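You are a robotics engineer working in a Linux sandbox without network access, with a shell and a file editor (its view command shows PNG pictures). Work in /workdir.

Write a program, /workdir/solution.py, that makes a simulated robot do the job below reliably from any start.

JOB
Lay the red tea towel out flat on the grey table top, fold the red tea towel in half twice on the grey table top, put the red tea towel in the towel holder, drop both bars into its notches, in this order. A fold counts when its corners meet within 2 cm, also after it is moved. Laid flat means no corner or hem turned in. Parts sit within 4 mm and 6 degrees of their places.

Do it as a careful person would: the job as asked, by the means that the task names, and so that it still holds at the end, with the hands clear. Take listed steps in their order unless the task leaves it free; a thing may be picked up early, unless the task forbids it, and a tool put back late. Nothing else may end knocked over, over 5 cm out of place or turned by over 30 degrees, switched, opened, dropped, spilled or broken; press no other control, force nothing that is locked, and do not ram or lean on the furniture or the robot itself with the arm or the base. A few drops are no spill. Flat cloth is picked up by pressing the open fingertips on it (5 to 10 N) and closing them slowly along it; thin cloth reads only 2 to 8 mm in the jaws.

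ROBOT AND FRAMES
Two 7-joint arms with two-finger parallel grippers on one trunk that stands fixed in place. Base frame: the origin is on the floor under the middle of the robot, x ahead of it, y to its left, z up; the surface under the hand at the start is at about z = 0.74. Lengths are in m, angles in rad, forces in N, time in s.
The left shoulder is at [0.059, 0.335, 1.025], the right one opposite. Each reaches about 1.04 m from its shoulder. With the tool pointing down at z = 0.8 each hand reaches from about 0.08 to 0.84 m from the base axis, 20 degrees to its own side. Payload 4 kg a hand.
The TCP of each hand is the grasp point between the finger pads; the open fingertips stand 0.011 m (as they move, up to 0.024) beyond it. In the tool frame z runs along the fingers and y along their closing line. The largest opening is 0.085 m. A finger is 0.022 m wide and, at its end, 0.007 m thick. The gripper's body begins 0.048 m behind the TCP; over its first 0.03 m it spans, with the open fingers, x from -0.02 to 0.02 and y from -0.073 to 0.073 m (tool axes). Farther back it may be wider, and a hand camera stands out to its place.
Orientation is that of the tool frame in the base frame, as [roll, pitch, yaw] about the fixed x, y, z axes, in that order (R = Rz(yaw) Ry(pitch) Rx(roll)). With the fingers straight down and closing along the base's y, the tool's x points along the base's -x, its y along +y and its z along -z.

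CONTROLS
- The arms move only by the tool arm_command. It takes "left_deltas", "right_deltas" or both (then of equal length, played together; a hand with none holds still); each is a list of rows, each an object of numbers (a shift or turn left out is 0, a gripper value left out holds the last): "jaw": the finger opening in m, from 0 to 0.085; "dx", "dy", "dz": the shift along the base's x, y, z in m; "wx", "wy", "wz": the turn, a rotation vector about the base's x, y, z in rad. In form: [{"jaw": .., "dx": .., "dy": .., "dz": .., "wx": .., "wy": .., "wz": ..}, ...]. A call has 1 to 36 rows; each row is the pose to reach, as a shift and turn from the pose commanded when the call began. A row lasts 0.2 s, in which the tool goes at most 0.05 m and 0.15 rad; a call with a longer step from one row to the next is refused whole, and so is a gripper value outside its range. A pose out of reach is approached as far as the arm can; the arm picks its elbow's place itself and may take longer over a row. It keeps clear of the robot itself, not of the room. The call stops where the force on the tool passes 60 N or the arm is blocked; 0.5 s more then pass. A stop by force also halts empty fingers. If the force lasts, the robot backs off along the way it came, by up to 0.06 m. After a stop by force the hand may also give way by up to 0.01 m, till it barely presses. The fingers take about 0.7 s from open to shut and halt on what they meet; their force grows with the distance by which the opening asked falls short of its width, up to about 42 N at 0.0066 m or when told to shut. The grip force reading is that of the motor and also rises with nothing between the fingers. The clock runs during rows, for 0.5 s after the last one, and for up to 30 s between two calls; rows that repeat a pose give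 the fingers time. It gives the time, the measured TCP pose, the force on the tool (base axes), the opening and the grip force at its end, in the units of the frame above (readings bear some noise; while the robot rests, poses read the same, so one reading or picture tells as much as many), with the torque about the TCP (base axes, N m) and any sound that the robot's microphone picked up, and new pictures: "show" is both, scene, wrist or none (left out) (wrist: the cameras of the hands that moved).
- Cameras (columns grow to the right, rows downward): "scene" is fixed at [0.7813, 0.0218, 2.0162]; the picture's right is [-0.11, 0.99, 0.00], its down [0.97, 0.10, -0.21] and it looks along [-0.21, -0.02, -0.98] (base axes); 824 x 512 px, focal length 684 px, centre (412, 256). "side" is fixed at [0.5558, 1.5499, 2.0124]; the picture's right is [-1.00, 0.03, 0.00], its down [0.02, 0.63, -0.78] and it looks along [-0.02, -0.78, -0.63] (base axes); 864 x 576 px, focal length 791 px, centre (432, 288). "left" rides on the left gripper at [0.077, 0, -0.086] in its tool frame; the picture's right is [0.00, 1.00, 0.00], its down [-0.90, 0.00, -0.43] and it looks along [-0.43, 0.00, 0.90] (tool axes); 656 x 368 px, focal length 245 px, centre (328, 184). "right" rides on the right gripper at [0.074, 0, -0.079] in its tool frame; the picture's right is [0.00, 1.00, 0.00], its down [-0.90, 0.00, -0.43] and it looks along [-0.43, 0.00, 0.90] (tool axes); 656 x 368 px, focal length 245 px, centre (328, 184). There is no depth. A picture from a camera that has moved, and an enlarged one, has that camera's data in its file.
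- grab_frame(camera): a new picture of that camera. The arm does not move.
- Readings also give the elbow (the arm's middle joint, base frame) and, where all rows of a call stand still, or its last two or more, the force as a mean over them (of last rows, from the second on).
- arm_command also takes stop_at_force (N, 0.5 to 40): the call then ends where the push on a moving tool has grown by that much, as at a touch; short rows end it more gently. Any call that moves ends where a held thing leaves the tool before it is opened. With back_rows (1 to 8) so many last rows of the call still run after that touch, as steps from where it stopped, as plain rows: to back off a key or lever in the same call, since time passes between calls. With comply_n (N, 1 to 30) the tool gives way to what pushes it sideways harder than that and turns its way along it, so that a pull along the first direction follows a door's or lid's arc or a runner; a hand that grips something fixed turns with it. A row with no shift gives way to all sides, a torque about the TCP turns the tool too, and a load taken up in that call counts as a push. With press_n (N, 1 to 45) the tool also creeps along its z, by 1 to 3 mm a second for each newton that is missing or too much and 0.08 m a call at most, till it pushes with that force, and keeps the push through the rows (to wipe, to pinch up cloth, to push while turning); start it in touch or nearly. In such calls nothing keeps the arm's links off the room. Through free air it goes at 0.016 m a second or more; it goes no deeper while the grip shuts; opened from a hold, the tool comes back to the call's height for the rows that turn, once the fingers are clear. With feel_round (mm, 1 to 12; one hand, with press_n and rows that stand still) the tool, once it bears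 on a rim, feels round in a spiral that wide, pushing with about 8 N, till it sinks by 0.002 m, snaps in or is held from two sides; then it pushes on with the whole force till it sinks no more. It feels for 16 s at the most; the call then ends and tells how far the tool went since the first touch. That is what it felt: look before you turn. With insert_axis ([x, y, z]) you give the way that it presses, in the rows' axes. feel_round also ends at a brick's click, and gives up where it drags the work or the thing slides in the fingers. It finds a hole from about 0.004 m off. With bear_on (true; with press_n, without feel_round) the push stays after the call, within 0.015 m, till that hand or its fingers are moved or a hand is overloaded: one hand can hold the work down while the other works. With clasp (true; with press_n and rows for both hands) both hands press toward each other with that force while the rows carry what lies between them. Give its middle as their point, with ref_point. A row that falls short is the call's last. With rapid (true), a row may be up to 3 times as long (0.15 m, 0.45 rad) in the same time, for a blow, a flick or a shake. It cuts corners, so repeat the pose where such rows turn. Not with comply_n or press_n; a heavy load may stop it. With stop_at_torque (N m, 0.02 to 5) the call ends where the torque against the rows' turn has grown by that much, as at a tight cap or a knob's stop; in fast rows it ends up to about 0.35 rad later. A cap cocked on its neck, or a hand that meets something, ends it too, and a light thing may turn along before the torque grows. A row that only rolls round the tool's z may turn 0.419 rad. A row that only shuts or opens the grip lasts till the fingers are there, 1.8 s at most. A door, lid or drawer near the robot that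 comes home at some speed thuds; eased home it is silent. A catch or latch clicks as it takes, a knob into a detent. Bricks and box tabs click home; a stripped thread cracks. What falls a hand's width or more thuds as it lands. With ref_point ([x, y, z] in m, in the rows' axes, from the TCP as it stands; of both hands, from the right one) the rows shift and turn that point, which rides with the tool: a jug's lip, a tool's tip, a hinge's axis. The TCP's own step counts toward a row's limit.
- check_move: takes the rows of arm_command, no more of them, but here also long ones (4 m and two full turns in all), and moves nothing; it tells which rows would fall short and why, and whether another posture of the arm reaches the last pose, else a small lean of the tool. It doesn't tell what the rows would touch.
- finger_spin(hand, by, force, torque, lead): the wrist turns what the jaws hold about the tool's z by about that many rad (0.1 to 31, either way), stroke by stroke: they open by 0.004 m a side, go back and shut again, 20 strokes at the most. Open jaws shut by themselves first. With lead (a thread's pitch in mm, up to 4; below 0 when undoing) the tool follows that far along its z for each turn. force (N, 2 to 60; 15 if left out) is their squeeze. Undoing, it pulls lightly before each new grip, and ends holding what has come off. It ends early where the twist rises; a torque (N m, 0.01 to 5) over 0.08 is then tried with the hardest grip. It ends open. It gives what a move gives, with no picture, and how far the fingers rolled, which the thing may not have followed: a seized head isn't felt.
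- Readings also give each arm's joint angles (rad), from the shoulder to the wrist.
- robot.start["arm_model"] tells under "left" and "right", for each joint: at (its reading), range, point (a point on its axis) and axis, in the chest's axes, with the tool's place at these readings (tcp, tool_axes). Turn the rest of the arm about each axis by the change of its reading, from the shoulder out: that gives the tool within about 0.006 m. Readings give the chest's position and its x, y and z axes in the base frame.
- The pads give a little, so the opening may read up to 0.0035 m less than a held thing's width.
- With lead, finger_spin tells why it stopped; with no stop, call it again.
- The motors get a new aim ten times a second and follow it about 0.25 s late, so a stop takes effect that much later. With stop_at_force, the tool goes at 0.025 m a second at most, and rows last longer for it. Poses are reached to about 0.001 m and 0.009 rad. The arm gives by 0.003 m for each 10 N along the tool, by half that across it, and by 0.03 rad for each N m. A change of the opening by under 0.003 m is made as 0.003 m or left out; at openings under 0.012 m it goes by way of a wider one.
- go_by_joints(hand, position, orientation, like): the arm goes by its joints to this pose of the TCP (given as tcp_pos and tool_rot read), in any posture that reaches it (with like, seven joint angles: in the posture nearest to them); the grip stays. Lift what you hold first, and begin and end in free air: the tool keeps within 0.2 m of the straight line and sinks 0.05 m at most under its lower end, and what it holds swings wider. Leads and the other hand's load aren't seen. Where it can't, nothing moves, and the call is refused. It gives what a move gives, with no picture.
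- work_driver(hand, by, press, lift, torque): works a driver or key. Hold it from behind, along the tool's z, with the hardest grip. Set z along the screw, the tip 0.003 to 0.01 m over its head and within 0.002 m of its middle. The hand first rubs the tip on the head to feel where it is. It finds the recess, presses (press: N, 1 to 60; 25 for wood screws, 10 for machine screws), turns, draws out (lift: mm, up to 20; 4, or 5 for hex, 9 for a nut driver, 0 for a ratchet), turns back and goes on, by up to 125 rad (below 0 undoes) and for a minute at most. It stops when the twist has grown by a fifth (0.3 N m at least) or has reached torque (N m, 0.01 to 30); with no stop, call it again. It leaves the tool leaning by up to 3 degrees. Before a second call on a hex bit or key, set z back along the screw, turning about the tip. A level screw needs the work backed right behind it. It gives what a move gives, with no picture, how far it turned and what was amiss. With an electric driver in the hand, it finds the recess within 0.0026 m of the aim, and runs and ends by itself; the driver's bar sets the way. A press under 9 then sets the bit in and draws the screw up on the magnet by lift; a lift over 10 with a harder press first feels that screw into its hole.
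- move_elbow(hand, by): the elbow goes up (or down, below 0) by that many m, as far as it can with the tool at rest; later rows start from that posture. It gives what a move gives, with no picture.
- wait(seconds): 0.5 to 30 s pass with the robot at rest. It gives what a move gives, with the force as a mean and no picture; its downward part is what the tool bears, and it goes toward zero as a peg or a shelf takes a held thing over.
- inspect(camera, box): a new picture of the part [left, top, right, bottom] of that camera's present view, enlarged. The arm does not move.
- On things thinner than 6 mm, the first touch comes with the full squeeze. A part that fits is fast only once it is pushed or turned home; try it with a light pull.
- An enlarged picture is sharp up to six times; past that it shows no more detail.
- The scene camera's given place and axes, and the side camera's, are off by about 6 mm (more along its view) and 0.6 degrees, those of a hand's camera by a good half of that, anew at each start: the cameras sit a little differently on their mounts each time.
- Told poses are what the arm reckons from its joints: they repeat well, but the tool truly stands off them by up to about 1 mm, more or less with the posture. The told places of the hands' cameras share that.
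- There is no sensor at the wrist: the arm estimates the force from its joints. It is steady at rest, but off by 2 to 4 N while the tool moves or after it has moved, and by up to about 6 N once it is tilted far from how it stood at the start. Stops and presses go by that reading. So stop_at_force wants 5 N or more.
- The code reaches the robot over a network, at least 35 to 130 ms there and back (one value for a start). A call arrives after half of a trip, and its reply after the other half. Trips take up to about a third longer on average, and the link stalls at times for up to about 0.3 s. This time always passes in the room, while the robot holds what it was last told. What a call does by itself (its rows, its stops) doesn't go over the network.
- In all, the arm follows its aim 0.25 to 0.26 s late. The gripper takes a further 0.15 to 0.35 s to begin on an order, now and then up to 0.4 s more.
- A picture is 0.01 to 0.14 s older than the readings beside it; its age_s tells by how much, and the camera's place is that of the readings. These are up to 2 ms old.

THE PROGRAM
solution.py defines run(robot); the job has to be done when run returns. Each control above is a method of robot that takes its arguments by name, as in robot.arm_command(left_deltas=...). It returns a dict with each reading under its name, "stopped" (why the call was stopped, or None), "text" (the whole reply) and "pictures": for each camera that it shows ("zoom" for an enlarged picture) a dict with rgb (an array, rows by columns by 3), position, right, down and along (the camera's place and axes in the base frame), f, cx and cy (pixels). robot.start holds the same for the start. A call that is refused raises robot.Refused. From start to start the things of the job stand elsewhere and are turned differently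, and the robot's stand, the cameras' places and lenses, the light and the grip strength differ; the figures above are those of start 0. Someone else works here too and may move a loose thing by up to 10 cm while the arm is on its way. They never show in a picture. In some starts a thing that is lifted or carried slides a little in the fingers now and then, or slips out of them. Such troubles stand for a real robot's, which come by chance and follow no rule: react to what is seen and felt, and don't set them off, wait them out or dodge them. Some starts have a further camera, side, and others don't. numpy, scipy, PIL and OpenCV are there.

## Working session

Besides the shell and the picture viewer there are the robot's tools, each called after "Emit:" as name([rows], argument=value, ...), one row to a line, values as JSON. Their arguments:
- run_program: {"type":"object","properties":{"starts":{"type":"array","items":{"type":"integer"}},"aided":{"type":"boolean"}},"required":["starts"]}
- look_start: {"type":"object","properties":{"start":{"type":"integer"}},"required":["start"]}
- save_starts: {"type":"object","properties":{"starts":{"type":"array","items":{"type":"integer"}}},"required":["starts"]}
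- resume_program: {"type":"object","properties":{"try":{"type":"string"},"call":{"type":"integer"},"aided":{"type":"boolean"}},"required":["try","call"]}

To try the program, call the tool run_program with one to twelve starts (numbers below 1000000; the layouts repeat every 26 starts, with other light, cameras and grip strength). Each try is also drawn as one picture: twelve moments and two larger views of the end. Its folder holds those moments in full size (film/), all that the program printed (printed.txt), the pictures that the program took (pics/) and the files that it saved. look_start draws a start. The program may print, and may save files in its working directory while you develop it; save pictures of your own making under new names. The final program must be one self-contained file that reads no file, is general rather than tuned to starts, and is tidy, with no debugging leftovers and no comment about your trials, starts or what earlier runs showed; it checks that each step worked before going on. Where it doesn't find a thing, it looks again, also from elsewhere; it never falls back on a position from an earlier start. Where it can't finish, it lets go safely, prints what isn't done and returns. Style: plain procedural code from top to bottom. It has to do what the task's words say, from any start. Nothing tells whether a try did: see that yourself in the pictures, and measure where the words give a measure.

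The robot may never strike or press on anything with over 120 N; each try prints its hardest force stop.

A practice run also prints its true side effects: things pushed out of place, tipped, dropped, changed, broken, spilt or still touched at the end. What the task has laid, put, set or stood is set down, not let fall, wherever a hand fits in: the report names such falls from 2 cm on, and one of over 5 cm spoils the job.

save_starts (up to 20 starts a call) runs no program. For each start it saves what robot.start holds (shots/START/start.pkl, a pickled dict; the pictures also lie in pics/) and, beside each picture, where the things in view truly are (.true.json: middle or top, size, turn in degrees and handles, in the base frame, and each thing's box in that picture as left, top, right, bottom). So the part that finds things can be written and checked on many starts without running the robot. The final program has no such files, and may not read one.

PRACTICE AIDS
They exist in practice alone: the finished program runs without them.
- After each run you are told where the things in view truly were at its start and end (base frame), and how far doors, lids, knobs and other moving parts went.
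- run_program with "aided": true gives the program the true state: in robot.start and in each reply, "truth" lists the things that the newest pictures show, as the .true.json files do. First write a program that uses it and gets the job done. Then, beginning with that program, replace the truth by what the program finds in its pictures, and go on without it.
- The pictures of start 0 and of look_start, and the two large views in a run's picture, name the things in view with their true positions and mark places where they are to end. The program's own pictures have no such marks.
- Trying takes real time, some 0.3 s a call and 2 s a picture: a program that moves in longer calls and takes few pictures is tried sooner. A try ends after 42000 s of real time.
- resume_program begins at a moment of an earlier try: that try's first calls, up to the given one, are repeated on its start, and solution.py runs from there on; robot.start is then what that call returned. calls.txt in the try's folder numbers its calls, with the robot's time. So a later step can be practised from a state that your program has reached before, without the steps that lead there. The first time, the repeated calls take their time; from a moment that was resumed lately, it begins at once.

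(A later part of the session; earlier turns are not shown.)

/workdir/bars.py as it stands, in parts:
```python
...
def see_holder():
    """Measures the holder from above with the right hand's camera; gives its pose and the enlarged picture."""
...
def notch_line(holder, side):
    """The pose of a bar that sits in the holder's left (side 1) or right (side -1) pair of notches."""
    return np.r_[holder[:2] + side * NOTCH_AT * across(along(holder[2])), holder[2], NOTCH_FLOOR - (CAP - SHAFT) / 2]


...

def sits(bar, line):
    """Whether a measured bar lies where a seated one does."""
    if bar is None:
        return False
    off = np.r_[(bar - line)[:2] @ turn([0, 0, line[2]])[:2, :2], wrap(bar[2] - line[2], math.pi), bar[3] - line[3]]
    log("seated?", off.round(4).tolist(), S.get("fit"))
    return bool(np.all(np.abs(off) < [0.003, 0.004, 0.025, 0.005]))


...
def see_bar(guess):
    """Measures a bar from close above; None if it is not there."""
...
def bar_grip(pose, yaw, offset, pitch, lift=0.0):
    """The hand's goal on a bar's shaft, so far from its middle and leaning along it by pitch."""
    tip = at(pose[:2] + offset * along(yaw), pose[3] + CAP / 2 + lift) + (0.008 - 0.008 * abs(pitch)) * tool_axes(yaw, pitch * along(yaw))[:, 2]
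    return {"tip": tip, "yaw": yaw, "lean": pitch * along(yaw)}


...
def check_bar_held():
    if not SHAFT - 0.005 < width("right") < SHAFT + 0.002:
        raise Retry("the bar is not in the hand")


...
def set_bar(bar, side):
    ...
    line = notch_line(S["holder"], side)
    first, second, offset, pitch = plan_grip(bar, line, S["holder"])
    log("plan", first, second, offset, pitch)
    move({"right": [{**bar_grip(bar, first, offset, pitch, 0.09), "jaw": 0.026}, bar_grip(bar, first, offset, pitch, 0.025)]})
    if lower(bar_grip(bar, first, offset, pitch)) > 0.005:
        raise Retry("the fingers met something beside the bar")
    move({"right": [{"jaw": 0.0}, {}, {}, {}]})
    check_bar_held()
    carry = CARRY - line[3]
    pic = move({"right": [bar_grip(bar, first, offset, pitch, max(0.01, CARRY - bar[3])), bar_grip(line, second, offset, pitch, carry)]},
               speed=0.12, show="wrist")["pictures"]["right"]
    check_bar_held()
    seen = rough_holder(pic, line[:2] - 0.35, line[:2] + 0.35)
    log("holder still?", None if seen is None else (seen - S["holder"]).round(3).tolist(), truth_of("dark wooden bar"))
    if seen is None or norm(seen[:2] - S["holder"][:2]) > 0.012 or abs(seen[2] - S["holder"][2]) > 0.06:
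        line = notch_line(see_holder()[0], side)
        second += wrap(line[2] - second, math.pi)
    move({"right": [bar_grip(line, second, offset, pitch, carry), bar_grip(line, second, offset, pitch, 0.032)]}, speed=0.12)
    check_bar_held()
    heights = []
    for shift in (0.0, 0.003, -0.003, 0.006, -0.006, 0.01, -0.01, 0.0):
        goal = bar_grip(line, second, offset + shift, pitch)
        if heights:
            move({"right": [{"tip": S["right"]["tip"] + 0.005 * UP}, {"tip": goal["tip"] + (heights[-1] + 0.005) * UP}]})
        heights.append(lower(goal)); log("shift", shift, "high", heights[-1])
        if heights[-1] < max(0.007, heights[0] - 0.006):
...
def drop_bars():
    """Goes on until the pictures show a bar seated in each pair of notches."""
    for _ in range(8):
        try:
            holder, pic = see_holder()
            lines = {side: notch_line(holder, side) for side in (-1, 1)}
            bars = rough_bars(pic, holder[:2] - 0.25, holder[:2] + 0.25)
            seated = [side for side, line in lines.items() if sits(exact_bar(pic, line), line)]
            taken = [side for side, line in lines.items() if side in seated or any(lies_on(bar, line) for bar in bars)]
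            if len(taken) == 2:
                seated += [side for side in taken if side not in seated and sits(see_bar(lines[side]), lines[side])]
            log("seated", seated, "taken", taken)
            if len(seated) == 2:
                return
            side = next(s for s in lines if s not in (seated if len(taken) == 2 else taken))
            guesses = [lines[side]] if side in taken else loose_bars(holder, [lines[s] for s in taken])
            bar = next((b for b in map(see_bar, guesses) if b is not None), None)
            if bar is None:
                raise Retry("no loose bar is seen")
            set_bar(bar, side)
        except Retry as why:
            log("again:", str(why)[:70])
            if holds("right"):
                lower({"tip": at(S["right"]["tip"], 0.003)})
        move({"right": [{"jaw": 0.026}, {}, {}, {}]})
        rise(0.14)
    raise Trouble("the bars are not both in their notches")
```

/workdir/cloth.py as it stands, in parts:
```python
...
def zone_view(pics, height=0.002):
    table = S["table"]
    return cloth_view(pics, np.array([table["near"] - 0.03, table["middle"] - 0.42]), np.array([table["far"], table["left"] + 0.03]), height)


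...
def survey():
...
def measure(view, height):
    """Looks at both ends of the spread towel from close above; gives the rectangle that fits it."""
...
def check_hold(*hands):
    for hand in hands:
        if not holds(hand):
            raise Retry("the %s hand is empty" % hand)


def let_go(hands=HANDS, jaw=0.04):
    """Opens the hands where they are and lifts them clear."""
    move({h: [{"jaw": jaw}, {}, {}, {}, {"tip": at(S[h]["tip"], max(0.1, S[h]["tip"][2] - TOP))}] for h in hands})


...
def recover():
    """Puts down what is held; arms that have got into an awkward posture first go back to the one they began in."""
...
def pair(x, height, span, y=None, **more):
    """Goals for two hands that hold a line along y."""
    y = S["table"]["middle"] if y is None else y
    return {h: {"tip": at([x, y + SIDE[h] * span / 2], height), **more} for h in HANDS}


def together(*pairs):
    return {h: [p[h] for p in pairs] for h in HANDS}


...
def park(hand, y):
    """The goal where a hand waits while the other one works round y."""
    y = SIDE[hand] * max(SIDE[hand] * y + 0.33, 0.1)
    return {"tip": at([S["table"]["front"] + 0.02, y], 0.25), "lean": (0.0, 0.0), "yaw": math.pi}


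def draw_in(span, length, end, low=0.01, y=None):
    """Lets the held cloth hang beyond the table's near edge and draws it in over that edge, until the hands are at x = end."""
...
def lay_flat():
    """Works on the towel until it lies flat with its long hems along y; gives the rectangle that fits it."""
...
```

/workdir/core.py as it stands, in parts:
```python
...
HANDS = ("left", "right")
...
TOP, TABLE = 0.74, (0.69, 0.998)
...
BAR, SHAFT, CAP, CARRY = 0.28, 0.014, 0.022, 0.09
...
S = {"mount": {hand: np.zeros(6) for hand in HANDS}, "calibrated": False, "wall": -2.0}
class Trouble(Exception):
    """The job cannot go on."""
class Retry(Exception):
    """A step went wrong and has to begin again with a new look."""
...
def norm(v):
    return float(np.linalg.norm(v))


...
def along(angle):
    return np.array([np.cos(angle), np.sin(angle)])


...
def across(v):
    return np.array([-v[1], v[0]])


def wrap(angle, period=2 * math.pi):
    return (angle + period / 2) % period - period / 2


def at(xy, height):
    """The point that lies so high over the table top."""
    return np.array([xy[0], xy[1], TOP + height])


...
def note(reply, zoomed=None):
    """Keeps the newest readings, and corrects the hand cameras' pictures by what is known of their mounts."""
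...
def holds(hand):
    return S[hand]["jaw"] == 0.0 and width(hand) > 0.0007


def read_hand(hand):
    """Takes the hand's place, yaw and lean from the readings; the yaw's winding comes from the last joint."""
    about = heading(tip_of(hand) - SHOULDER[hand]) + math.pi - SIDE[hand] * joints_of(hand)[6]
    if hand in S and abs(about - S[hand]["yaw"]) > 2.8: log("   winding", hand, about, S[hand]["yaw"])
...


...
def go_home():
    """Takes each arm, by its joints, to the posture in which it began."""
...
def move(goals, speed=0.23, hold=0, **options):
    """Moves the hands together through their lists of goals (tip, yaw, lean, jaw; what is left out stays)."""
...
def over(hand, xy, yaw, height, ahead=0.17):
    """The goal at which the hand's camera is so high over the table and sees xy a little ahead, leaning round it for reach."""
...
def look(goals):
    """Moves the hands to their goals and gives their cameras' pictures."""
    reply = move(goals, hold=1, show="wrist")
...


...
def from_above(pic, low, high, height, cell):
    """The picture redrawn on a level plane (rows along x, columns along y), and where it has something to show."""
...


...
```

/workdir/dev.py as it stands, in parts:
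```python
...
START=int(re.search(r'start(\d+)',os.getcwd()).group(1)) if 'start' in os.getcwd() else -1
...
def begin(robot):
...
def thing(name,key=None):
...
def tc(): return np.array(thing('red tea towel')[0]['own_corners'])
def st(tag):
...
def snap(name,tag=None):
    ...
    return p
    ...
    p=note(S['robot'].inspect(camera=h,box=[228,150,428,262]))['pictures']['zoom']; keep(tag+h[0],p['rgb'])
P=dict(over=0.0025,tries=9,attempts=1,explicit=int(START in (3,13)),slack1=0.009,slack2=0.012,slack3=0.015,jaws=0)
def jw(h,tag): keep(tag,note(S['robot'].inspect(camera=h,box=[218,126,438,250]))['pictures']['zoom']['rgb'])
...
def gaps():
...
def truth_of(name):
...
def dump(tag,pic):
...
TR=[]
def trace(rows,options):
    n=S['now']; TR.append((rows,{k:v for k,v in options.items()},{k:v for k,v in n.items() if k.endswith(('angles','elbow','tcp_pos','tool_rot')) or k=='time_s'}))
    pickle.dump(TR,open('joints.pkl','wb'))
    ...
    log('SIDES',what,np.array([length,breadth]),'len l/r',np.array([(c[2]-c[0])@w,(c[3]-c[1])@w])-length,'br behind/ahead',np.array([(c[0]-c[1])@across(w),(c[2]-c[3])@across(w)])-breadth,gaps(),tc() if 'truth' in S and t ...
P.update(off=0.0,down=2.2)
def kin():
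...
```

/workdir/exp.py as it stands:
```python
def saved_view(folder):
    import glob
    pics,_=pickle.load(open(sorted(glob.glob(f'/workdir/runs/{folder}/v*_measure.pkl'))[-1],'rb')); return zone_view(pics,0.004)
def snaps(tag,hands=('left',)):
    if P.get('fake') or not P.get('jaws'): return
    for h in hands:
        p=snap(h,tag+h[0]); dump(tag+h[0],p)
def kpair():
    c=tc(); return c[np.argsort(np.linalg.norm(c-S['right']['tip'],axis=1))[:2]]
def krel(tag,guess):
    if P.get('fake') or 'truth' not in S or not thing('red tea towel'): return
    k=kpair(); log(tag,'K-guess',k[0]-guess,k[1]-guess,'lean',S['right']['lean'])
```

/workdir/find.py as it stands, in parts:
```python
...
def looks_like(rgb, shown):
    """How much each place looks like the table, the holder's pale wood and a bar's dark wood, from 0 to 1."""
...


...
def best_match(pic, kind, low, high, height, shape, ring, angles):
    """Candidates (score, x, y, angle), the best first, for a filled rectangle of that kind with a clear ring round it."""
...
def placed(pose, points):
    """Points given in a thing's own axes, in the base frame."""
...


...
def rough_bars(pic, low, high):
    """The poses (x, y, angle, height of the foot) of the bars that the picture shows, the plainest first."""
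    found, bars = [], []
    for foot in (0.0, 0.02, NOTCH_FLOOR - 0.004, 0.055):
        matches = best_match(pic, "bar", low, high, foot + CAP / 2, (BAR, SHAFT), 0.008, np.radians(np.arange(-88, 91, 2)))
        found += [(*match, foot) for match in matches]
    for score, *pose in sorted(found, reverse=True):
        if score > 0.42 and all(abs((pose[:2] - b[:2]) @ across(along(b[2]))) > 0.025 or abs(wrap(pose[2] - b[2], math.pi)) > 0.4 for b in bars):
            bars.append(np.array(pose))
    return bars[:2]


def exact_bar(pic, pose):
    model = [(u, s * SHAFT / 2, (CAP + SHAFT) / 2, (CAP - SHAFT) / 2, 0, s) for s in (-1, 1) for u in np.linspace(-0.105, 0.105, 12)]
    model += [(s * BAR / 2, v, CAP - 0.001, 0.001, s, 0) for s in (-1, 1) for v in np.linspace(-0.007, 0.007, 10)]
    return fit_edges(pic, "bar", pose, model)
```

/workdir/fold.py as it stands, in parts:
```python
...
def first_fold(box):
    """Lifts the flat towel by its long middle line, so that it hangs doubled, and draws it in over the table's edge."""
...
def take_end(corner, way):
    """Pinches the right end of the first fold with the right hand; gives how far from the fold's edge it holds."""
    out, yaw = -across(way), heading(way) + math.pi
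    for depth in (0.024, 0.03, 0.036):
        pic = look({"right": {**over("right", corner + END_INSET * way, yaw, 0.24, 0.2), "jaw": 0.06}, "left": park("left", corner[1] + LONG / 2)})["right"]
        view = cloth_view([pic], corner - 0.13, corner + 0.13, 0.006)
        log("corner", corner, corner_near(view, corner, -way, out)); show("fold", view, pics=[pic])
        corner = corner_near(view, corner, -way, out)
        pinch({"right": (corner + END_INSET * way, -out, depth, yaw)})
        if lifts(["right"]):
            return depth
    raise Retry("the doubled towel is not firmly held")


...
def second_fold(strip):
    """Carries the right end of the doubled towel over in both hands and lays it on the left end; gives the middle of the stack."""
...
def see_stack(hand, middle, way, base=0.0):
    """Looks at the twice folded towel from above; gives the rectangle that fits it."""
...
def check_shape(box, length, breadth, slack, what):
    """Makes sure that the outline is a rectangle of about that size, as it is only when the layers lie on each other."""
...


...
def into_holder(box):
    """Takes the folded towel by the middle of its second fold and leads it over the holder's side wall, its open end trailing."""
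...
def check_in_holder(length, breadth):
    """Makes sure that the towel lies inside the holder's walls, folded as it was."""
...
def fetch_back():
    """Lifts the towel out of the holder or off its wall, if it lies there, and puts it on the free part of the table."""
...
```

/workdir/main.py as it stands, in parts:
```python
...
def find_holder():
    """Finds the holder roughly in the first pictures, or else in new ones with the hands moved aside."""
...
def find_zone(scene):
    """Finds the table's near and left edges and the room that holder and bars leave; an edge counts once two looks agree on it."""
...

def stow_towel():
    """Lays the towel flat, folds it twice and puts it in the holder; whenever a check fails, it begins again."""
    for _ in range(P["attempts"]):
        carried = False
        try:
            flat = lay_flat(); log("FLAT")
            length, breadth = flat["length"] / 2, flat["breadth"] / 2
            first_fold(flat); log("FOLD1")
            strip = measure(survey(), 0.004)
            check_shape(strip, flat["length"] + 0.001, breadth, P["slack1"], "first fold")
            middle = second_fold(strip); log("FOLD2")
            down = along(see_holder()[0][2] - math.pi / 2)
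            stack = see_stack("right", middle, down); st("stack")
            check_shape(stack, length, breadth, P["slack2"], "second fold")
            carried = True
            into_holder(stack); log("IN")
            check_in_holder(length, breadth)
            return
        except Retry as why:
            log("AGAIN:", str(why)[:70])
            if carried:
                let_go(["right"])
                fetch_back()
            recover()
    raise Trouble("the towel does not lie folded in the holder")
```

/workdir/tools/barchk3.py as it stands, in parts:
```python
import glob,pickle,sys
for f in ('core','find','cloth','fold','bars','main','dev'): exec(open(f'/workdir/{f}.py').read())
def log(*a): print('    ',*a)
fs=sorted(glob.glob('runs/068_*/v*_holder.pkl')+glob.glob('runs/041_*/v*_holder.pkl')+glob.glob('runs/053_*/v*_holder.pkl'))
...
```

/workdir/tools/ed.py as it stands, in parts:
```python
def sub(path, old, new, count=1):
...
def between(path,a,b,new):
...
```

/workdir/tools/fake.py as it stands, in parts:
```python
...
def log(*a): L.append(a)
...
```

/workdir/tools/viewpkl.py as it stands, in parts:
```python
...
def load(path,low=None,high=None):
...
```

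```bash
cd /workdir; cp cloth.py tools/cloth_075.py; cp fold.py tools/fold_075.py; cp main.py tools/main_075.py; python3 - <<'EOF'
exec(open('tools/ed.py').read())
# bars
sub('bars.py','''def sits(bar, line):''','''def shows_bar(pic, line):
    """Whether the picture shows a bar's dark wood along most of the line."""
    low, cell = line[:2] - 0.2, 0.002
    likeness = looks_like(*from_above(pic, low, low + 0.4, line[3] + (CAP + SHAFT) / 2, cell))["bar"]
    spots = placed(line, np.outer(np.linspace(-0.13, 0.13, 53), [1.0, 0.0]))
    return ndimage.map_coordinates(likeness, ((spots - low) / cell).T, order=1).mean() > 0.3


def sits(bar, line):''')
between('bars.py','''            bars = rough_bars(pic, holder[:2] - 0.25''','''            log("seated", seated''','''            taken = [side for side, line in lines.items() if shows_bar(pic, line)]
            seated = [side for side, line in lines.items() if len(taken) == 2 and (sits(exact_bar(pic, line), line) or sits(see_bar(line), line))]
''')
between('bars.py','''    carry = CARRY - line[3]''','''    move({"right": [bar_grip(line, second, offset, pitch, carry), bar_grip(line, second, offset, pitch, 0.032)]}''','''    carry = CARRY - line[3]
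    move({"right": [bar_grip(bar, first, offset, pitch, max(0.01, CARRY - bar[3])), bar_grip(line, second, offset, pitch, carry)]}, speed=0.12)
    check_bar_held()
    line = notch_line(see_holder()[0], side)
    second += wrap(line[2] - second, math.pi)
''')
between('find.py','''    found, bars = [], []''','''def exact_bar''','''    found, bars, eye = [], [], np.array(pic["position"])
    for foot in (0.0, 0.02, NOTCH_FLOOR - 0.004, 0.055):
        matches = best_match(pic, "bar", low, high, foot + CAP / 2, (BAR, SHAFT), 0.008, np.radians(np.arange(-88, 91, 2)))
        found += [(*match, foot) for match in matches]

    def differ(a, b):
        sight = [(p[:2] - eye[:2]) * (eye[2] - TOP) / (eye[2] - TOP - p[3]) for p in (a, b)]
        return abs((sight[0] - sight[1]) @ across(along(b[2]))) > 0.02 or abs(wrap(a[2] - b[2], math.pi)) > 0.4

    for score, *pose in sorted(found, reverse=True):
        if score > 0.42 and all(differ(np.array(pose), bar) for bar in bars):
            bars.append(np.array(pose))
    return bars[:2]


''')
EOF
sed -n '/^def rough_bars/,/^def exact_bar/p' find.py; sed -n '/^def drop_bars/,$p' bars.py; cat tools/ed.py; ls tools; sed -n 80,140p tools/fake.py
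```

```text
def rough_bars(pic, low, high):
    """The poses (x, y, angle, height of the foot) of the bars that the picture shows, the plainest first."""
    found, bars, eye = [], [], np.array(pic["position"])
    for foot in (0.0, 0.02, NOTCH_FLOOR - 0.004, 0.055):
        matches = best_match(pic, "bar", low, high, foot + CAP / 2, (BAR, SHAFT), 0.008, np.radians(np.arange(-88, 91, 2)))
        found += [(*match, foot) for match in matches]

    def differ(a, b):
        sight = [(p[:2] - eye[:2]) * (eye[2] - TOP) / (eye[2] - TOP - p[3]) for p in (a, b)]
        return abs((sight[0] - sight[1]) @ across(along(b[2]))) > 0.02 or abs(wrap(a[2] - b[2], math.pi)) > 0.4

    for score, *pose in sorted(found, reverse=True):
        if score > 0.42 and all(differ(np.array(pose), bar) for bar in bars):
            bars.append(np.array(pose))
    return bars[:2]


def exact_bar(pic, pose):
def drop_bars():
    """Goes on until the pictures show a bar seated in each pair of notches."""
    for _ in range(8):
        try:
            holder, pic = see_holder()
            lines = {side: notch_line(holder, side) for side in (-1, 1)}
            taken = [side for side, line in lines.items() if shows_bar(pic, line)]
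            seated = [side for side, line in lines.items() if len(taken) == 2 and (sits(exact_bar(pic, line), line) or sits(see_bar(line), line))]
            log("seated", seated, "taken", taken)
            if len(seated) == 2:
                return
            side = next(s for s in lines if s not in (seated if len(taken) == 2 else taken))
            guesses = [lines[side]] if side in taken else loose_bars(holder, [lines[s] for s in taken])
            bar = next((b for b in map(see_bar, guesses) if b is not None), None)
            if bar is None:
                raise Retry("no loose bar is seen")
            set_bar(bar, side)
        except Retry as why:
            log("again:", str(why)[:70])
            if holds("right"):
                lower({"tip": at(S["right"]["tip"], 0.003)})
        move({"right": [{"jaw": 0.026}, {}, {}, {}]})
        rise(0.14)
    raise Trouble("the bars are not both in their notches")
def sub(path, old, new, count=1):
    s=open(path).read(); assert s.count(old)>=1,(path,old); s=s.replace(old,new) if count==0 else s.replace(old,new,count); open(path,'w').write(s)
def between(path,a,b,new):
    s=open(path).read(); i=s.index(a); j=s.index(b,i); open(path,'w').write(s[:i]+new+s[j:])
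__pycache__
barchk.py
barchk2.py
barchk3.py
bars_068.py
brief.py
cloth_021.py
cloth_024.py
cloth_028.py
cloth_030.py
cloth_045.py
cloth_052.py
cloth_053.py
cloth_056.py
cloth_075.py
cloth_old.py
core_052.py
core_056.py
corners.py
crop.py
damage.py
ed.py
exp009.py
exp_049.py
exp_051.py
exp_062.py
exp_064.py
exp_066.py
f1scan.py
f2scan.py
fake.py
fake2.py
fake3.py
flatfit.py
fold_021.py
fold_024.py
fold_028.py
fold_030.py
fold_042.py
fold_043.py
fold_045.py
fold_052.py
fold_053.py
fold_056.py
fold_060.py
fold_066.py
fold_068.py
fold_075.py
guard.py
ik.py
ikfit.py
last.sh
main_052.py
main_053.py
main_060.py
main_066.py
main_075.py
mont.py
names.py
short.py
solution_045.py
solution_051.py
solution_full.py
tbars.py
tbars2.py
tedge.py
tfind.py
tfind2.py
twist.py
viewpkl.py
            take_peak(OTHER[k]); zone_view=lambda *a:None
            span=stretch(.39,.38,LONG); draw_in(span,SHORT,T['front']+SHORT-.015,.014); let_go(); survey_pictures()
        stage('open'+holder[0],seq)
      zone_view,find_tips=_zv,_ft
      stage('cal',lambda:[look({h: over(h, m+[0,SIDE[h]*.16], side_yaw(h) + SIDE[h] * by, height, 0.2) for h in HANDS}) for by, height in ((0.0, 0.26), (math.pi / 2, 0.3), (math.pi, 0.26), (math.pi, 0.44), (math.pi / 2, 0.44))]+[survey_pictures(),look({h: over(h, m+[0,SIDE[h]*.2], side_yaw(h), 0.27, 0.2) for h in HANDS})])
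      stage('hem',lambda:lay_from_hem(ends,0.0))
      def drop(hs):
        move(pair(T['near']+.08,.39,.38,yaw=math.pi,lean=(0,0),jaw=0.0))
        for h in hs: S[h]['jaw']=0.04
        put_down()
      stage('pd',lambda:[drop(x) for x in ([],['left'],['right'])])
    if want('fold'):
      stage('f1',lambda:[survey_pictures(),first_fold(dict(middle=m,way=np.array([0,1.]),length=LONG,breadth=SHORT))])
      m=np.array([T['front']+SHORT/4,strip_y()]); survey_pictures(); look({h: over(h, m+[0,SIDE[h]*.2], side_yaw(h), 0.27, 0.2) for h in HANDS})
      def see_stack(hand,middle,way,base=0.0):
        look({hand: {**over(hand, middle, math.pi + wrap(heading(way) - math.pi / 2, math.pi), 0.32, 0.2), "jaw": 0.085}}); return dict(middle=middle,way=way,length=.246,breadth=.178,view=0)
      edge_from=lambda *a:.123
      sp=dict(middle=m,way=along(math.pi/2+P.get('skew',0)),length=.494,breadth=.178,view=0)
      corner_near=lambda v,g,u,w:g; held_depth=lambda p,d:d; P['fake']=1
      cloth_view=lambda *a:1; show=lambda *a,**k:None
      _tf=take_flap if '_tf' not in globals() else _tf
      def take_flap(*a):
        d=_tf(*a); stage('K',lambda:0,keep=True); return d
      g=stage('f2',lambda:second_fold(sp))
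      if g is not None:
        b=stage('lk',lambda:[look({'right':over('right',S['holder'][:2],math.pi,.44,.22)}),see_stack('right',g,np.array([0,-1.]))])
        stage('in',lambda:[into_holder(b[1]),log('END',S['right']['tip'][:2]-S['holder'][:2],S['right']['yaw']),see_stack('right',S['holder'][:2],np.array([0,-1.]))])
        print([(np.round(l[1],3).tolist(),round(math.degrees(l[2])-180)) for l in L if l[0]=='END'][-1:],end='')
        def fb():
            look({"right": over("right", S['holder'][:2] + [0.0, 0.1], math.pi, 0.44, 0.22)}); move({"left": park("left", S["table"]["middle"])})
            pinch_ridge({'right':S['holder'][:2]},[0,1.],.05,.016); move({"right": {"tip": at(S['holder'][:2], 0.55)}}, speed=0.15); put_down()
        stage('fb',fb)
    if want('bars'):
      move({'left':park('left',T['middle'])}); S['robot'].grip=SHAFT; rough_holder=lambda *a:S['holder']
      for side,dx,dy,a in ((-1,-.17,0.05,1.5),(1,-.24,-0.01,1.65)):
        def seq():
            look({'right':{**over('right',S['holder'][:2],math.pi,.44,.22),'jaw':.085}}); look({"right": over("right", S['holder'][:2]-[.2,0], math.pi, 0.4)})
            bar=np.r_[S['holder'][:2]+[dx,dy],a,0]
            look({"right":over("right", bar[:2], math.pi + wrap(bar[2] + math.pi / 2, math.pi), 0.24, 0.1)})
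            set_bar(bar,side); move({"right": [{"jaw": 0.026}, {}, {}, {}]}); rise(0.14)
        stage('bar',seq)
    print([l for l in L if 'winding' in l[0]][:2] or ''); L.clear()
```

```bash
cd /workdir; python3 - <<'EOF'
exec(open('tools/ed.py').read())
between('cloth.py','''def draw_in(''','''def take_lowest''','''def draw_in(span, length, end, low=0.01, y=None):
    """Lets the held cloth hang beyond the table's near edge and draws it in over that edge, until the hands are at x = end and so low."""
    near = S["table"]["near"]
    legs = [pair(x, z, span, y) for x, z in ((near - 0.04, length + 0.04), (near - 0.04, max(0.08, length - 0.13)), (near + 0.04, max(0.065, 1.3 * low)),
                                               (min(near + 0.13, end - 0.03), max(0.028, 1.45 * low)), (end - 0.01, max(0.016, low)), (end, low))]
    for leg in legs:
        for hand in HANDS:
            leg[hand]["lean"] = (0.0, 0.0)
    move(together(*legs[:2]), speed=0.2); st("over")
    check_hold(*HANDS)
    move(together(*legs[2:]), speed=0.17)
    check_hold(*HANDS); st("laid")


''')
between('cloth.py','''    draw_in(span - 0.002, SHORT, S["table"]["front"] + SHORT - 0.02, 0.008)''','''    let_go()
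    return True''','''    draw_in(span - 0.002, SHORT, S["table"]["front"] + SHORT - 0.02 - 0.25 * P["high"], P["high"])
    if inward[0] > 0:
        tips = {h: at(S[h]["tip"], 0.6 * P["high"]) for h in HANDS}
        move({h: [{"tip": tip}, {"jaw": 0.04, "tip": tip + [0.018, 0.0, 0.0]}, {}, {}, {}, {"tip": at(tip + [0.06, 0.0, 0.0], 0.01)}] for h, tip in tips.items()}, speed=0.08)
''')
EOF
grep -n "draw_in(" *.py
```

```text
cloth.py:252:def draw_in(span, length, end, low=0.01, y=None):
cloth.py:300:    draw_in(span, 0.29, end, 0.045, table["middle"] + 0.015)
cloth.py:350:            draw_in(span, SHORT, S["table"]["front"] + SHORT - 0.015, 0.014)
cloth.py:384:    draw_in(span - 0.002, SHORT, S["table"]["front"] + SHORT - 0.02 - 0.25 * P["high"], P["high"])
fold.py:35:    draw_in(span - 0.003, SHORT / 2, table["front"] + SHORT / 2 - 0.01, 0.01, y)
```

```bash
cd /workdir; python3 - <<'EOF'
exec(open('tools/ed.py').read())
s=open('main.py').read()
s=s[:s.index('def stow_towel')]+'''def find_things():
    """Finds the holder, the table's edges and the free room on the table."""
    for _ in range(3):
        try:
            S["holder"] = find_holder()
            find_zone(S["robot"].start["pictures"]["scene"])
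            return
        except Retry as why:
            log("again:", str(why)[:70])
            go_home()
    raise Trouble("the table cannot be looked over")


def stow_towel():
    """Lays the towel flat, folds it twice and puts it in the holder; whenever a check fails, it begins again."""
    carried = False
    for attempt in range(P["attempts"]):
        try:
            if carried:
                let_go(["right"])
                fetch_back()
                carried = False
            if attempt:
                recover()
            flat = lay_flat(); log("FLAT")
            length, breadth = flat["length"] / 2, flat["breadth"] / 2
            first_fold(flat); log("FOLD1")
            strip = measure(survey(), 0.004)
            check_shape(strip, flat["length"] + 0.001, breadth, P["slack1"], "first fold")
            middle = second_fold(strip); log("FOLD2")
            down = along(see_holder()[0][2] - math.pi / 2)
            stack = see_stack("right", middle, down); st("stack")
            check_shape(stack, length, breadth, P["slack2"], "second fold")
            carried = True
            into_holder(stack); log("IN")
            check_in_holder(length, breadth)
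            return
        except Retry as why:
            log("AGAIN:", str(why)[:70])
    raise Trouble("the folds did not come right")


def clear_hands():
    """Sets down what a hand still holds, and takes both hands clear of the things."""
    try:
        if "table" in S and any(holds(hand) for hand in HANDS):
            recover()
        move({h: {"tip": at(S[h]["tip"], max(0.25, S[h]["tip"][2] - TOP)), "jaw": 0.06} for h in HANDS})
    except Retry:
        go_home()


def run(robot):
    S.update(robot=robot, arms=robot.start["arm_model"]); begin(robot)
    note(robot.start)
    for hand in HANDS:
        read_hand(hand)
    steps = [(find_things, "finding the things"), (stow_towel, "laying, folding and stowing the towel"), (drop_bars, "dropping the bars into their notches")]
    try:
        while steps:
            steps[0][0]()
            steps.pop(0)
        print("The towel lies folded in the holder, and both bars sit in their notches."); log("BARS")
    except (Trouble, Retry) as why:
        print("Not done: %s (%s)." % ("; ".join(name for _, name in steps), why)); log("TROUBLE", why)
    clear_hands()
    st("end"); log("gaps", gaps(), truth_of("towel holder"), truth_of("dark wooden bar"))
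'''
open('main.py','w').write(s)
sub('dev.py',"P=dict(over=0.0025,tries=9,attempts=1,explicit=int(START in (3,13)),slack1=0.009,slack2=0.012,slack3=0.015,jaws=0)","P=dict(over=0.0025,tries=14,attempts=3,slack1=0.009,slack2=0.006,slack3=0.008,jaws=0,cap=600,high=(0.04,0.055,0.07)[START%3])")
sub('dev.py',"P.update(off=0.0,down=2.2)","P.update(off=0.0,down=1.3)")
sub('dev.py',"""    n=S['now']; TR.append(""","""    if S['now']['time_s']>P['cap']: P['cap']=1e9; raise Trouble('time cap')
    n=S['now']; TR.append(""")
open('solution.py','w').write("for f in ('core','find','cloth','fold','bars','main','dev'): exec(open(f'/workdir/{f}.py').read())\n")
open('exp.py','w').write("")
sub('tools/fake.py',"move({'left':park('left',T['middle'])}); S['robot'].grip=SHAFT; rough_holder=lambda *a:S['holder']","move({'left':park('left',T['middle'])}); S['robot'].grip=SHAFT; see_holder=lambda:(look({'right':over('right',S['holder'][:2],math.pi,.44,.22)}),(S['holder'],0))[1]")
EOF
cat tools/names.py; python3 tools/names.py core.py find.py cloth.py fold.py bars.py main.py dev.py solution.py; time python3 tools/fake.py flat,fold,bars
```

```text
# undefined-name check
import ast,builtins,sys
src=''.join(open(f).read()+'\n' for f in sys.argv[1:])
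t=ast.parse(src); d=set(dir(builtins))
for n in ast.walk(t):
    if isinstance(n,(ast.FunctionDef,ast.ClassDef)): d.add(n.name)
top=set(d)
for n in t.body:
    for m in ast.walk(n) if not isinstance(n,(ast.FunctionDef,ast.ClassDef)) else []:
        if isinstance(m,ast.Name) and isinstance(m.ctx,ast.Store): top.add(m.id)
        if isinstance(m,ast.alias): top.add((m.asname or m.name).split('.')[0])
used=set()
for n in t.body:
    loc=set()
    for m in ast.walk(n):
        if isinstance(m,ast.Name) and isinstance(m.ctx,ast.Store): loc.add(m.id)
        if isinstance(m,ast.arg): loc.add(m.arg)
        if isinstance(m,ast.alias): loc.add(m.name)
        if isinstance(m,ast.ExceptHandler) and m.name: loc.add(m.name)
    for m in ast.walk(n):
        if isinstance(m,ast.Name) and isinstance(m.ctx,ast.Load):
            used.add(m.id)
            if m.id not in loc|top: print('undefined',m.id,'in',getattr(n,'name','top'))
print('unused:',sorted(top-set(dir(builtins))-used))
undefined krel in take_flap
undefined snaps in take_flap
undefined krel in take_flap
undefined snaps in take_flap
undefined krel in take_flap
undefined krel in take_flap
undefined snaps in take_flap
unused: ['jaws', 'on_plane', 'restore', 'set_table', 'sidelook', 'snap', 'zoom']
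(0.578, 0.026) sv:e1 openl:e6 openr: cal:e1 hem: pd: f1:e1Traceback (most recent call last):
  File "/workdir/tools/fake.py", line 103, in <module>
    g=stage('f2',lambda:second_fold(sp))
  File "/workdir/tools/fake.py", line 48, in stage
    try: r=fn(); err=''
           ~~^^
  File "/workdir/tools/fake.py", line 103, in <lambda>
    g=stage('f2',lambda:second_fold(sp))
                        ~~~~~~~~~~~^^^^
  File "<string>", line 110, in second_fold
  File "/workdir/tools/fake.py", line 102, in take_flap
    d=_tf(*a); stage('K',lambda:0,keep=True); return d
  File "<string>", line 80, in take_flap
NameError: name 'krel' is not defined

real	0m6.465s
user	0m6.022s
sys	0m0.145s
```

```bash
cd /workdir; cat >> dev.py <<'EOF'
def saved_view(folder):
    import glob
    pics,_=pickle.load(open(sorted(glob.glob(f'/workdir/runs/{folder}/v*_measure.pkl'))[-1],'rb')); return zone_view(pics,0.004)
def snaps(tag,hands=('left',)):
    if P.get('fake') or not P.get('jaws'): return
    for h in hands:
        p=snap(h,tag+h[0]); dump(tag+h[0],p)
def kpair():
    c=tc(); return c[np.argsort(np.linalg.norm(c-S['right']['tip'],axis=1))[:2]]
def krel(tag,guess):
    if P.get('fake') or 'truth' not in S or not thing('red tea towel'): return
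    k=kpair(); log(tag,'K-guess',k[0]-guess,k[1]-guess,'lean',S['right']['lean'])
EOF
python3 - <<'EOF'
exec(open('tools/ed.py').read())
sub('fold.py','''            return depth
    raise Retry("the hanging''','''            return depth
        move({"left": [{"jaw": 0.085}, {}, {}]})
    raise Retry("the hanging''')
EOF
python3 tools/names.py core.py find.py cloth.py fold.py bars.py main.py dev.py solution.py; time python3 tools/fake.py flat,fold,bars
```

```text
unused: ['jaws', 'on_plane', 'restore', 'saved_view', 'set_table', 'sidelook', 'zoom']
(0.578, 0.026) sv:e1 openl:e6 openr: cal:e1 hem: pd: f1:e1 K:g49 f2:g36 lk: in:[([0.001, -0.104], 0)] fb:e1 bar: bar:e4
(0.678, -0.424) sv: openl:e2d6 openr:e1 cal:e1 hem: pd: f1: K:g49 f2:g36[l4 0.09] lk: in:[([0.002, -0.105], 1)] fb:e1 bar: bar:
(0.578, -0.374) sv: openl:[r4 0.09]e1 openr:[r4 0.09]e2d7 cal:e2d5 hem: pd: f1:[r4 0.10] K:g49e1 f2:g36[l4 0.09] lk: in:[([0.0, -0.101], 0)] fb:e1 bar: bar:
(0.678, 0.026) sv: openl:e2d7 openr: cal:e1d6 hem: pd: f1: K:g49 f2:g36 lk: in:w26e1[([0.003, -0.103], 2)] fb: bar:w44 bar:
(0.778, 0.026) sv: openl: openr:e1 cal: hem: pd: f1: K:g49 f2:g36 lk: in:w31[([0.003, -0.102], 2)] fb: bar:e1 bar:
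(0.578, -0.174) sv: openl:[l4 0.08]e3d7 openr:[r4 0.09]e1 cal:e2 hem: pd:e2 f1: K:g49 f2:g36[l4 0.09] lk: in:[([0.001, -0.104], 0)] fb:e1 bar: bar:
(0.728, -0.324) sv: openl:e4 openr: cal:e2d5 hem: pd: f1: K:g49 f2:g36 lk: in:[([0.002, -0.104], 1)] fb: bar: bar:
(0.728, -0.024) sv: openl: openr:e1 cal:e2 hem: pd: f1: K:g49 f2:g36 lk: in:[([0.003, -0.102], 2)] fb: bar: bar:
(0.628, -0.024) sv:e2 openl:e1 openr: cal:e2d5 hem: pd: f1: K:g49 f2:g36 lk: in:[([0.002, -0.105], 1)] fb: bar: bar:
(0.678, -0.074) sv:[r7 0.09]e1d5 openl:e4d7 openr: cal:e1d6 hem: pd: f1:e1 K:g49 f2:g36 lk: in:[([0.003, -0.103], 2)] fb: bar: bar:
(0.578, -0.274) sv: openl:[l4 0.09]e3 openr:[r4 0.08]e5 cal: hem: pd: f1: K:g49 f2:g34[l4 0.09] lk: in:[([0.001, -0.101], 0)] fb:e1 bar: bar:
(0.778, -0.224) sv: openl:e1d4 openr: cal:e1 hem: pd: f1: K:g49 f2:g36 lk: in:[([0.003, -0.102], 2)] fb: bar: bar:
(0.628, -0.224) sv: openl:e5d7 openr:[r4 0.08]e2d7 cal:e1 hem: pd: f1:e1 K:g49 f2:g34[l4 0.09] lk: in:[([0.002, -0.105], 1)] fb:e1 bar: bar:
(0.778, -0.124) sv: openl:e1 openr:e1 cal: hem: pd: f1: K:g49 f2:g35 lk: in:[([0.003, -0.102], 2)] fb: bar: bar:
real	1m33.081s
user	1m31.689s
sys	0m0.108s
```

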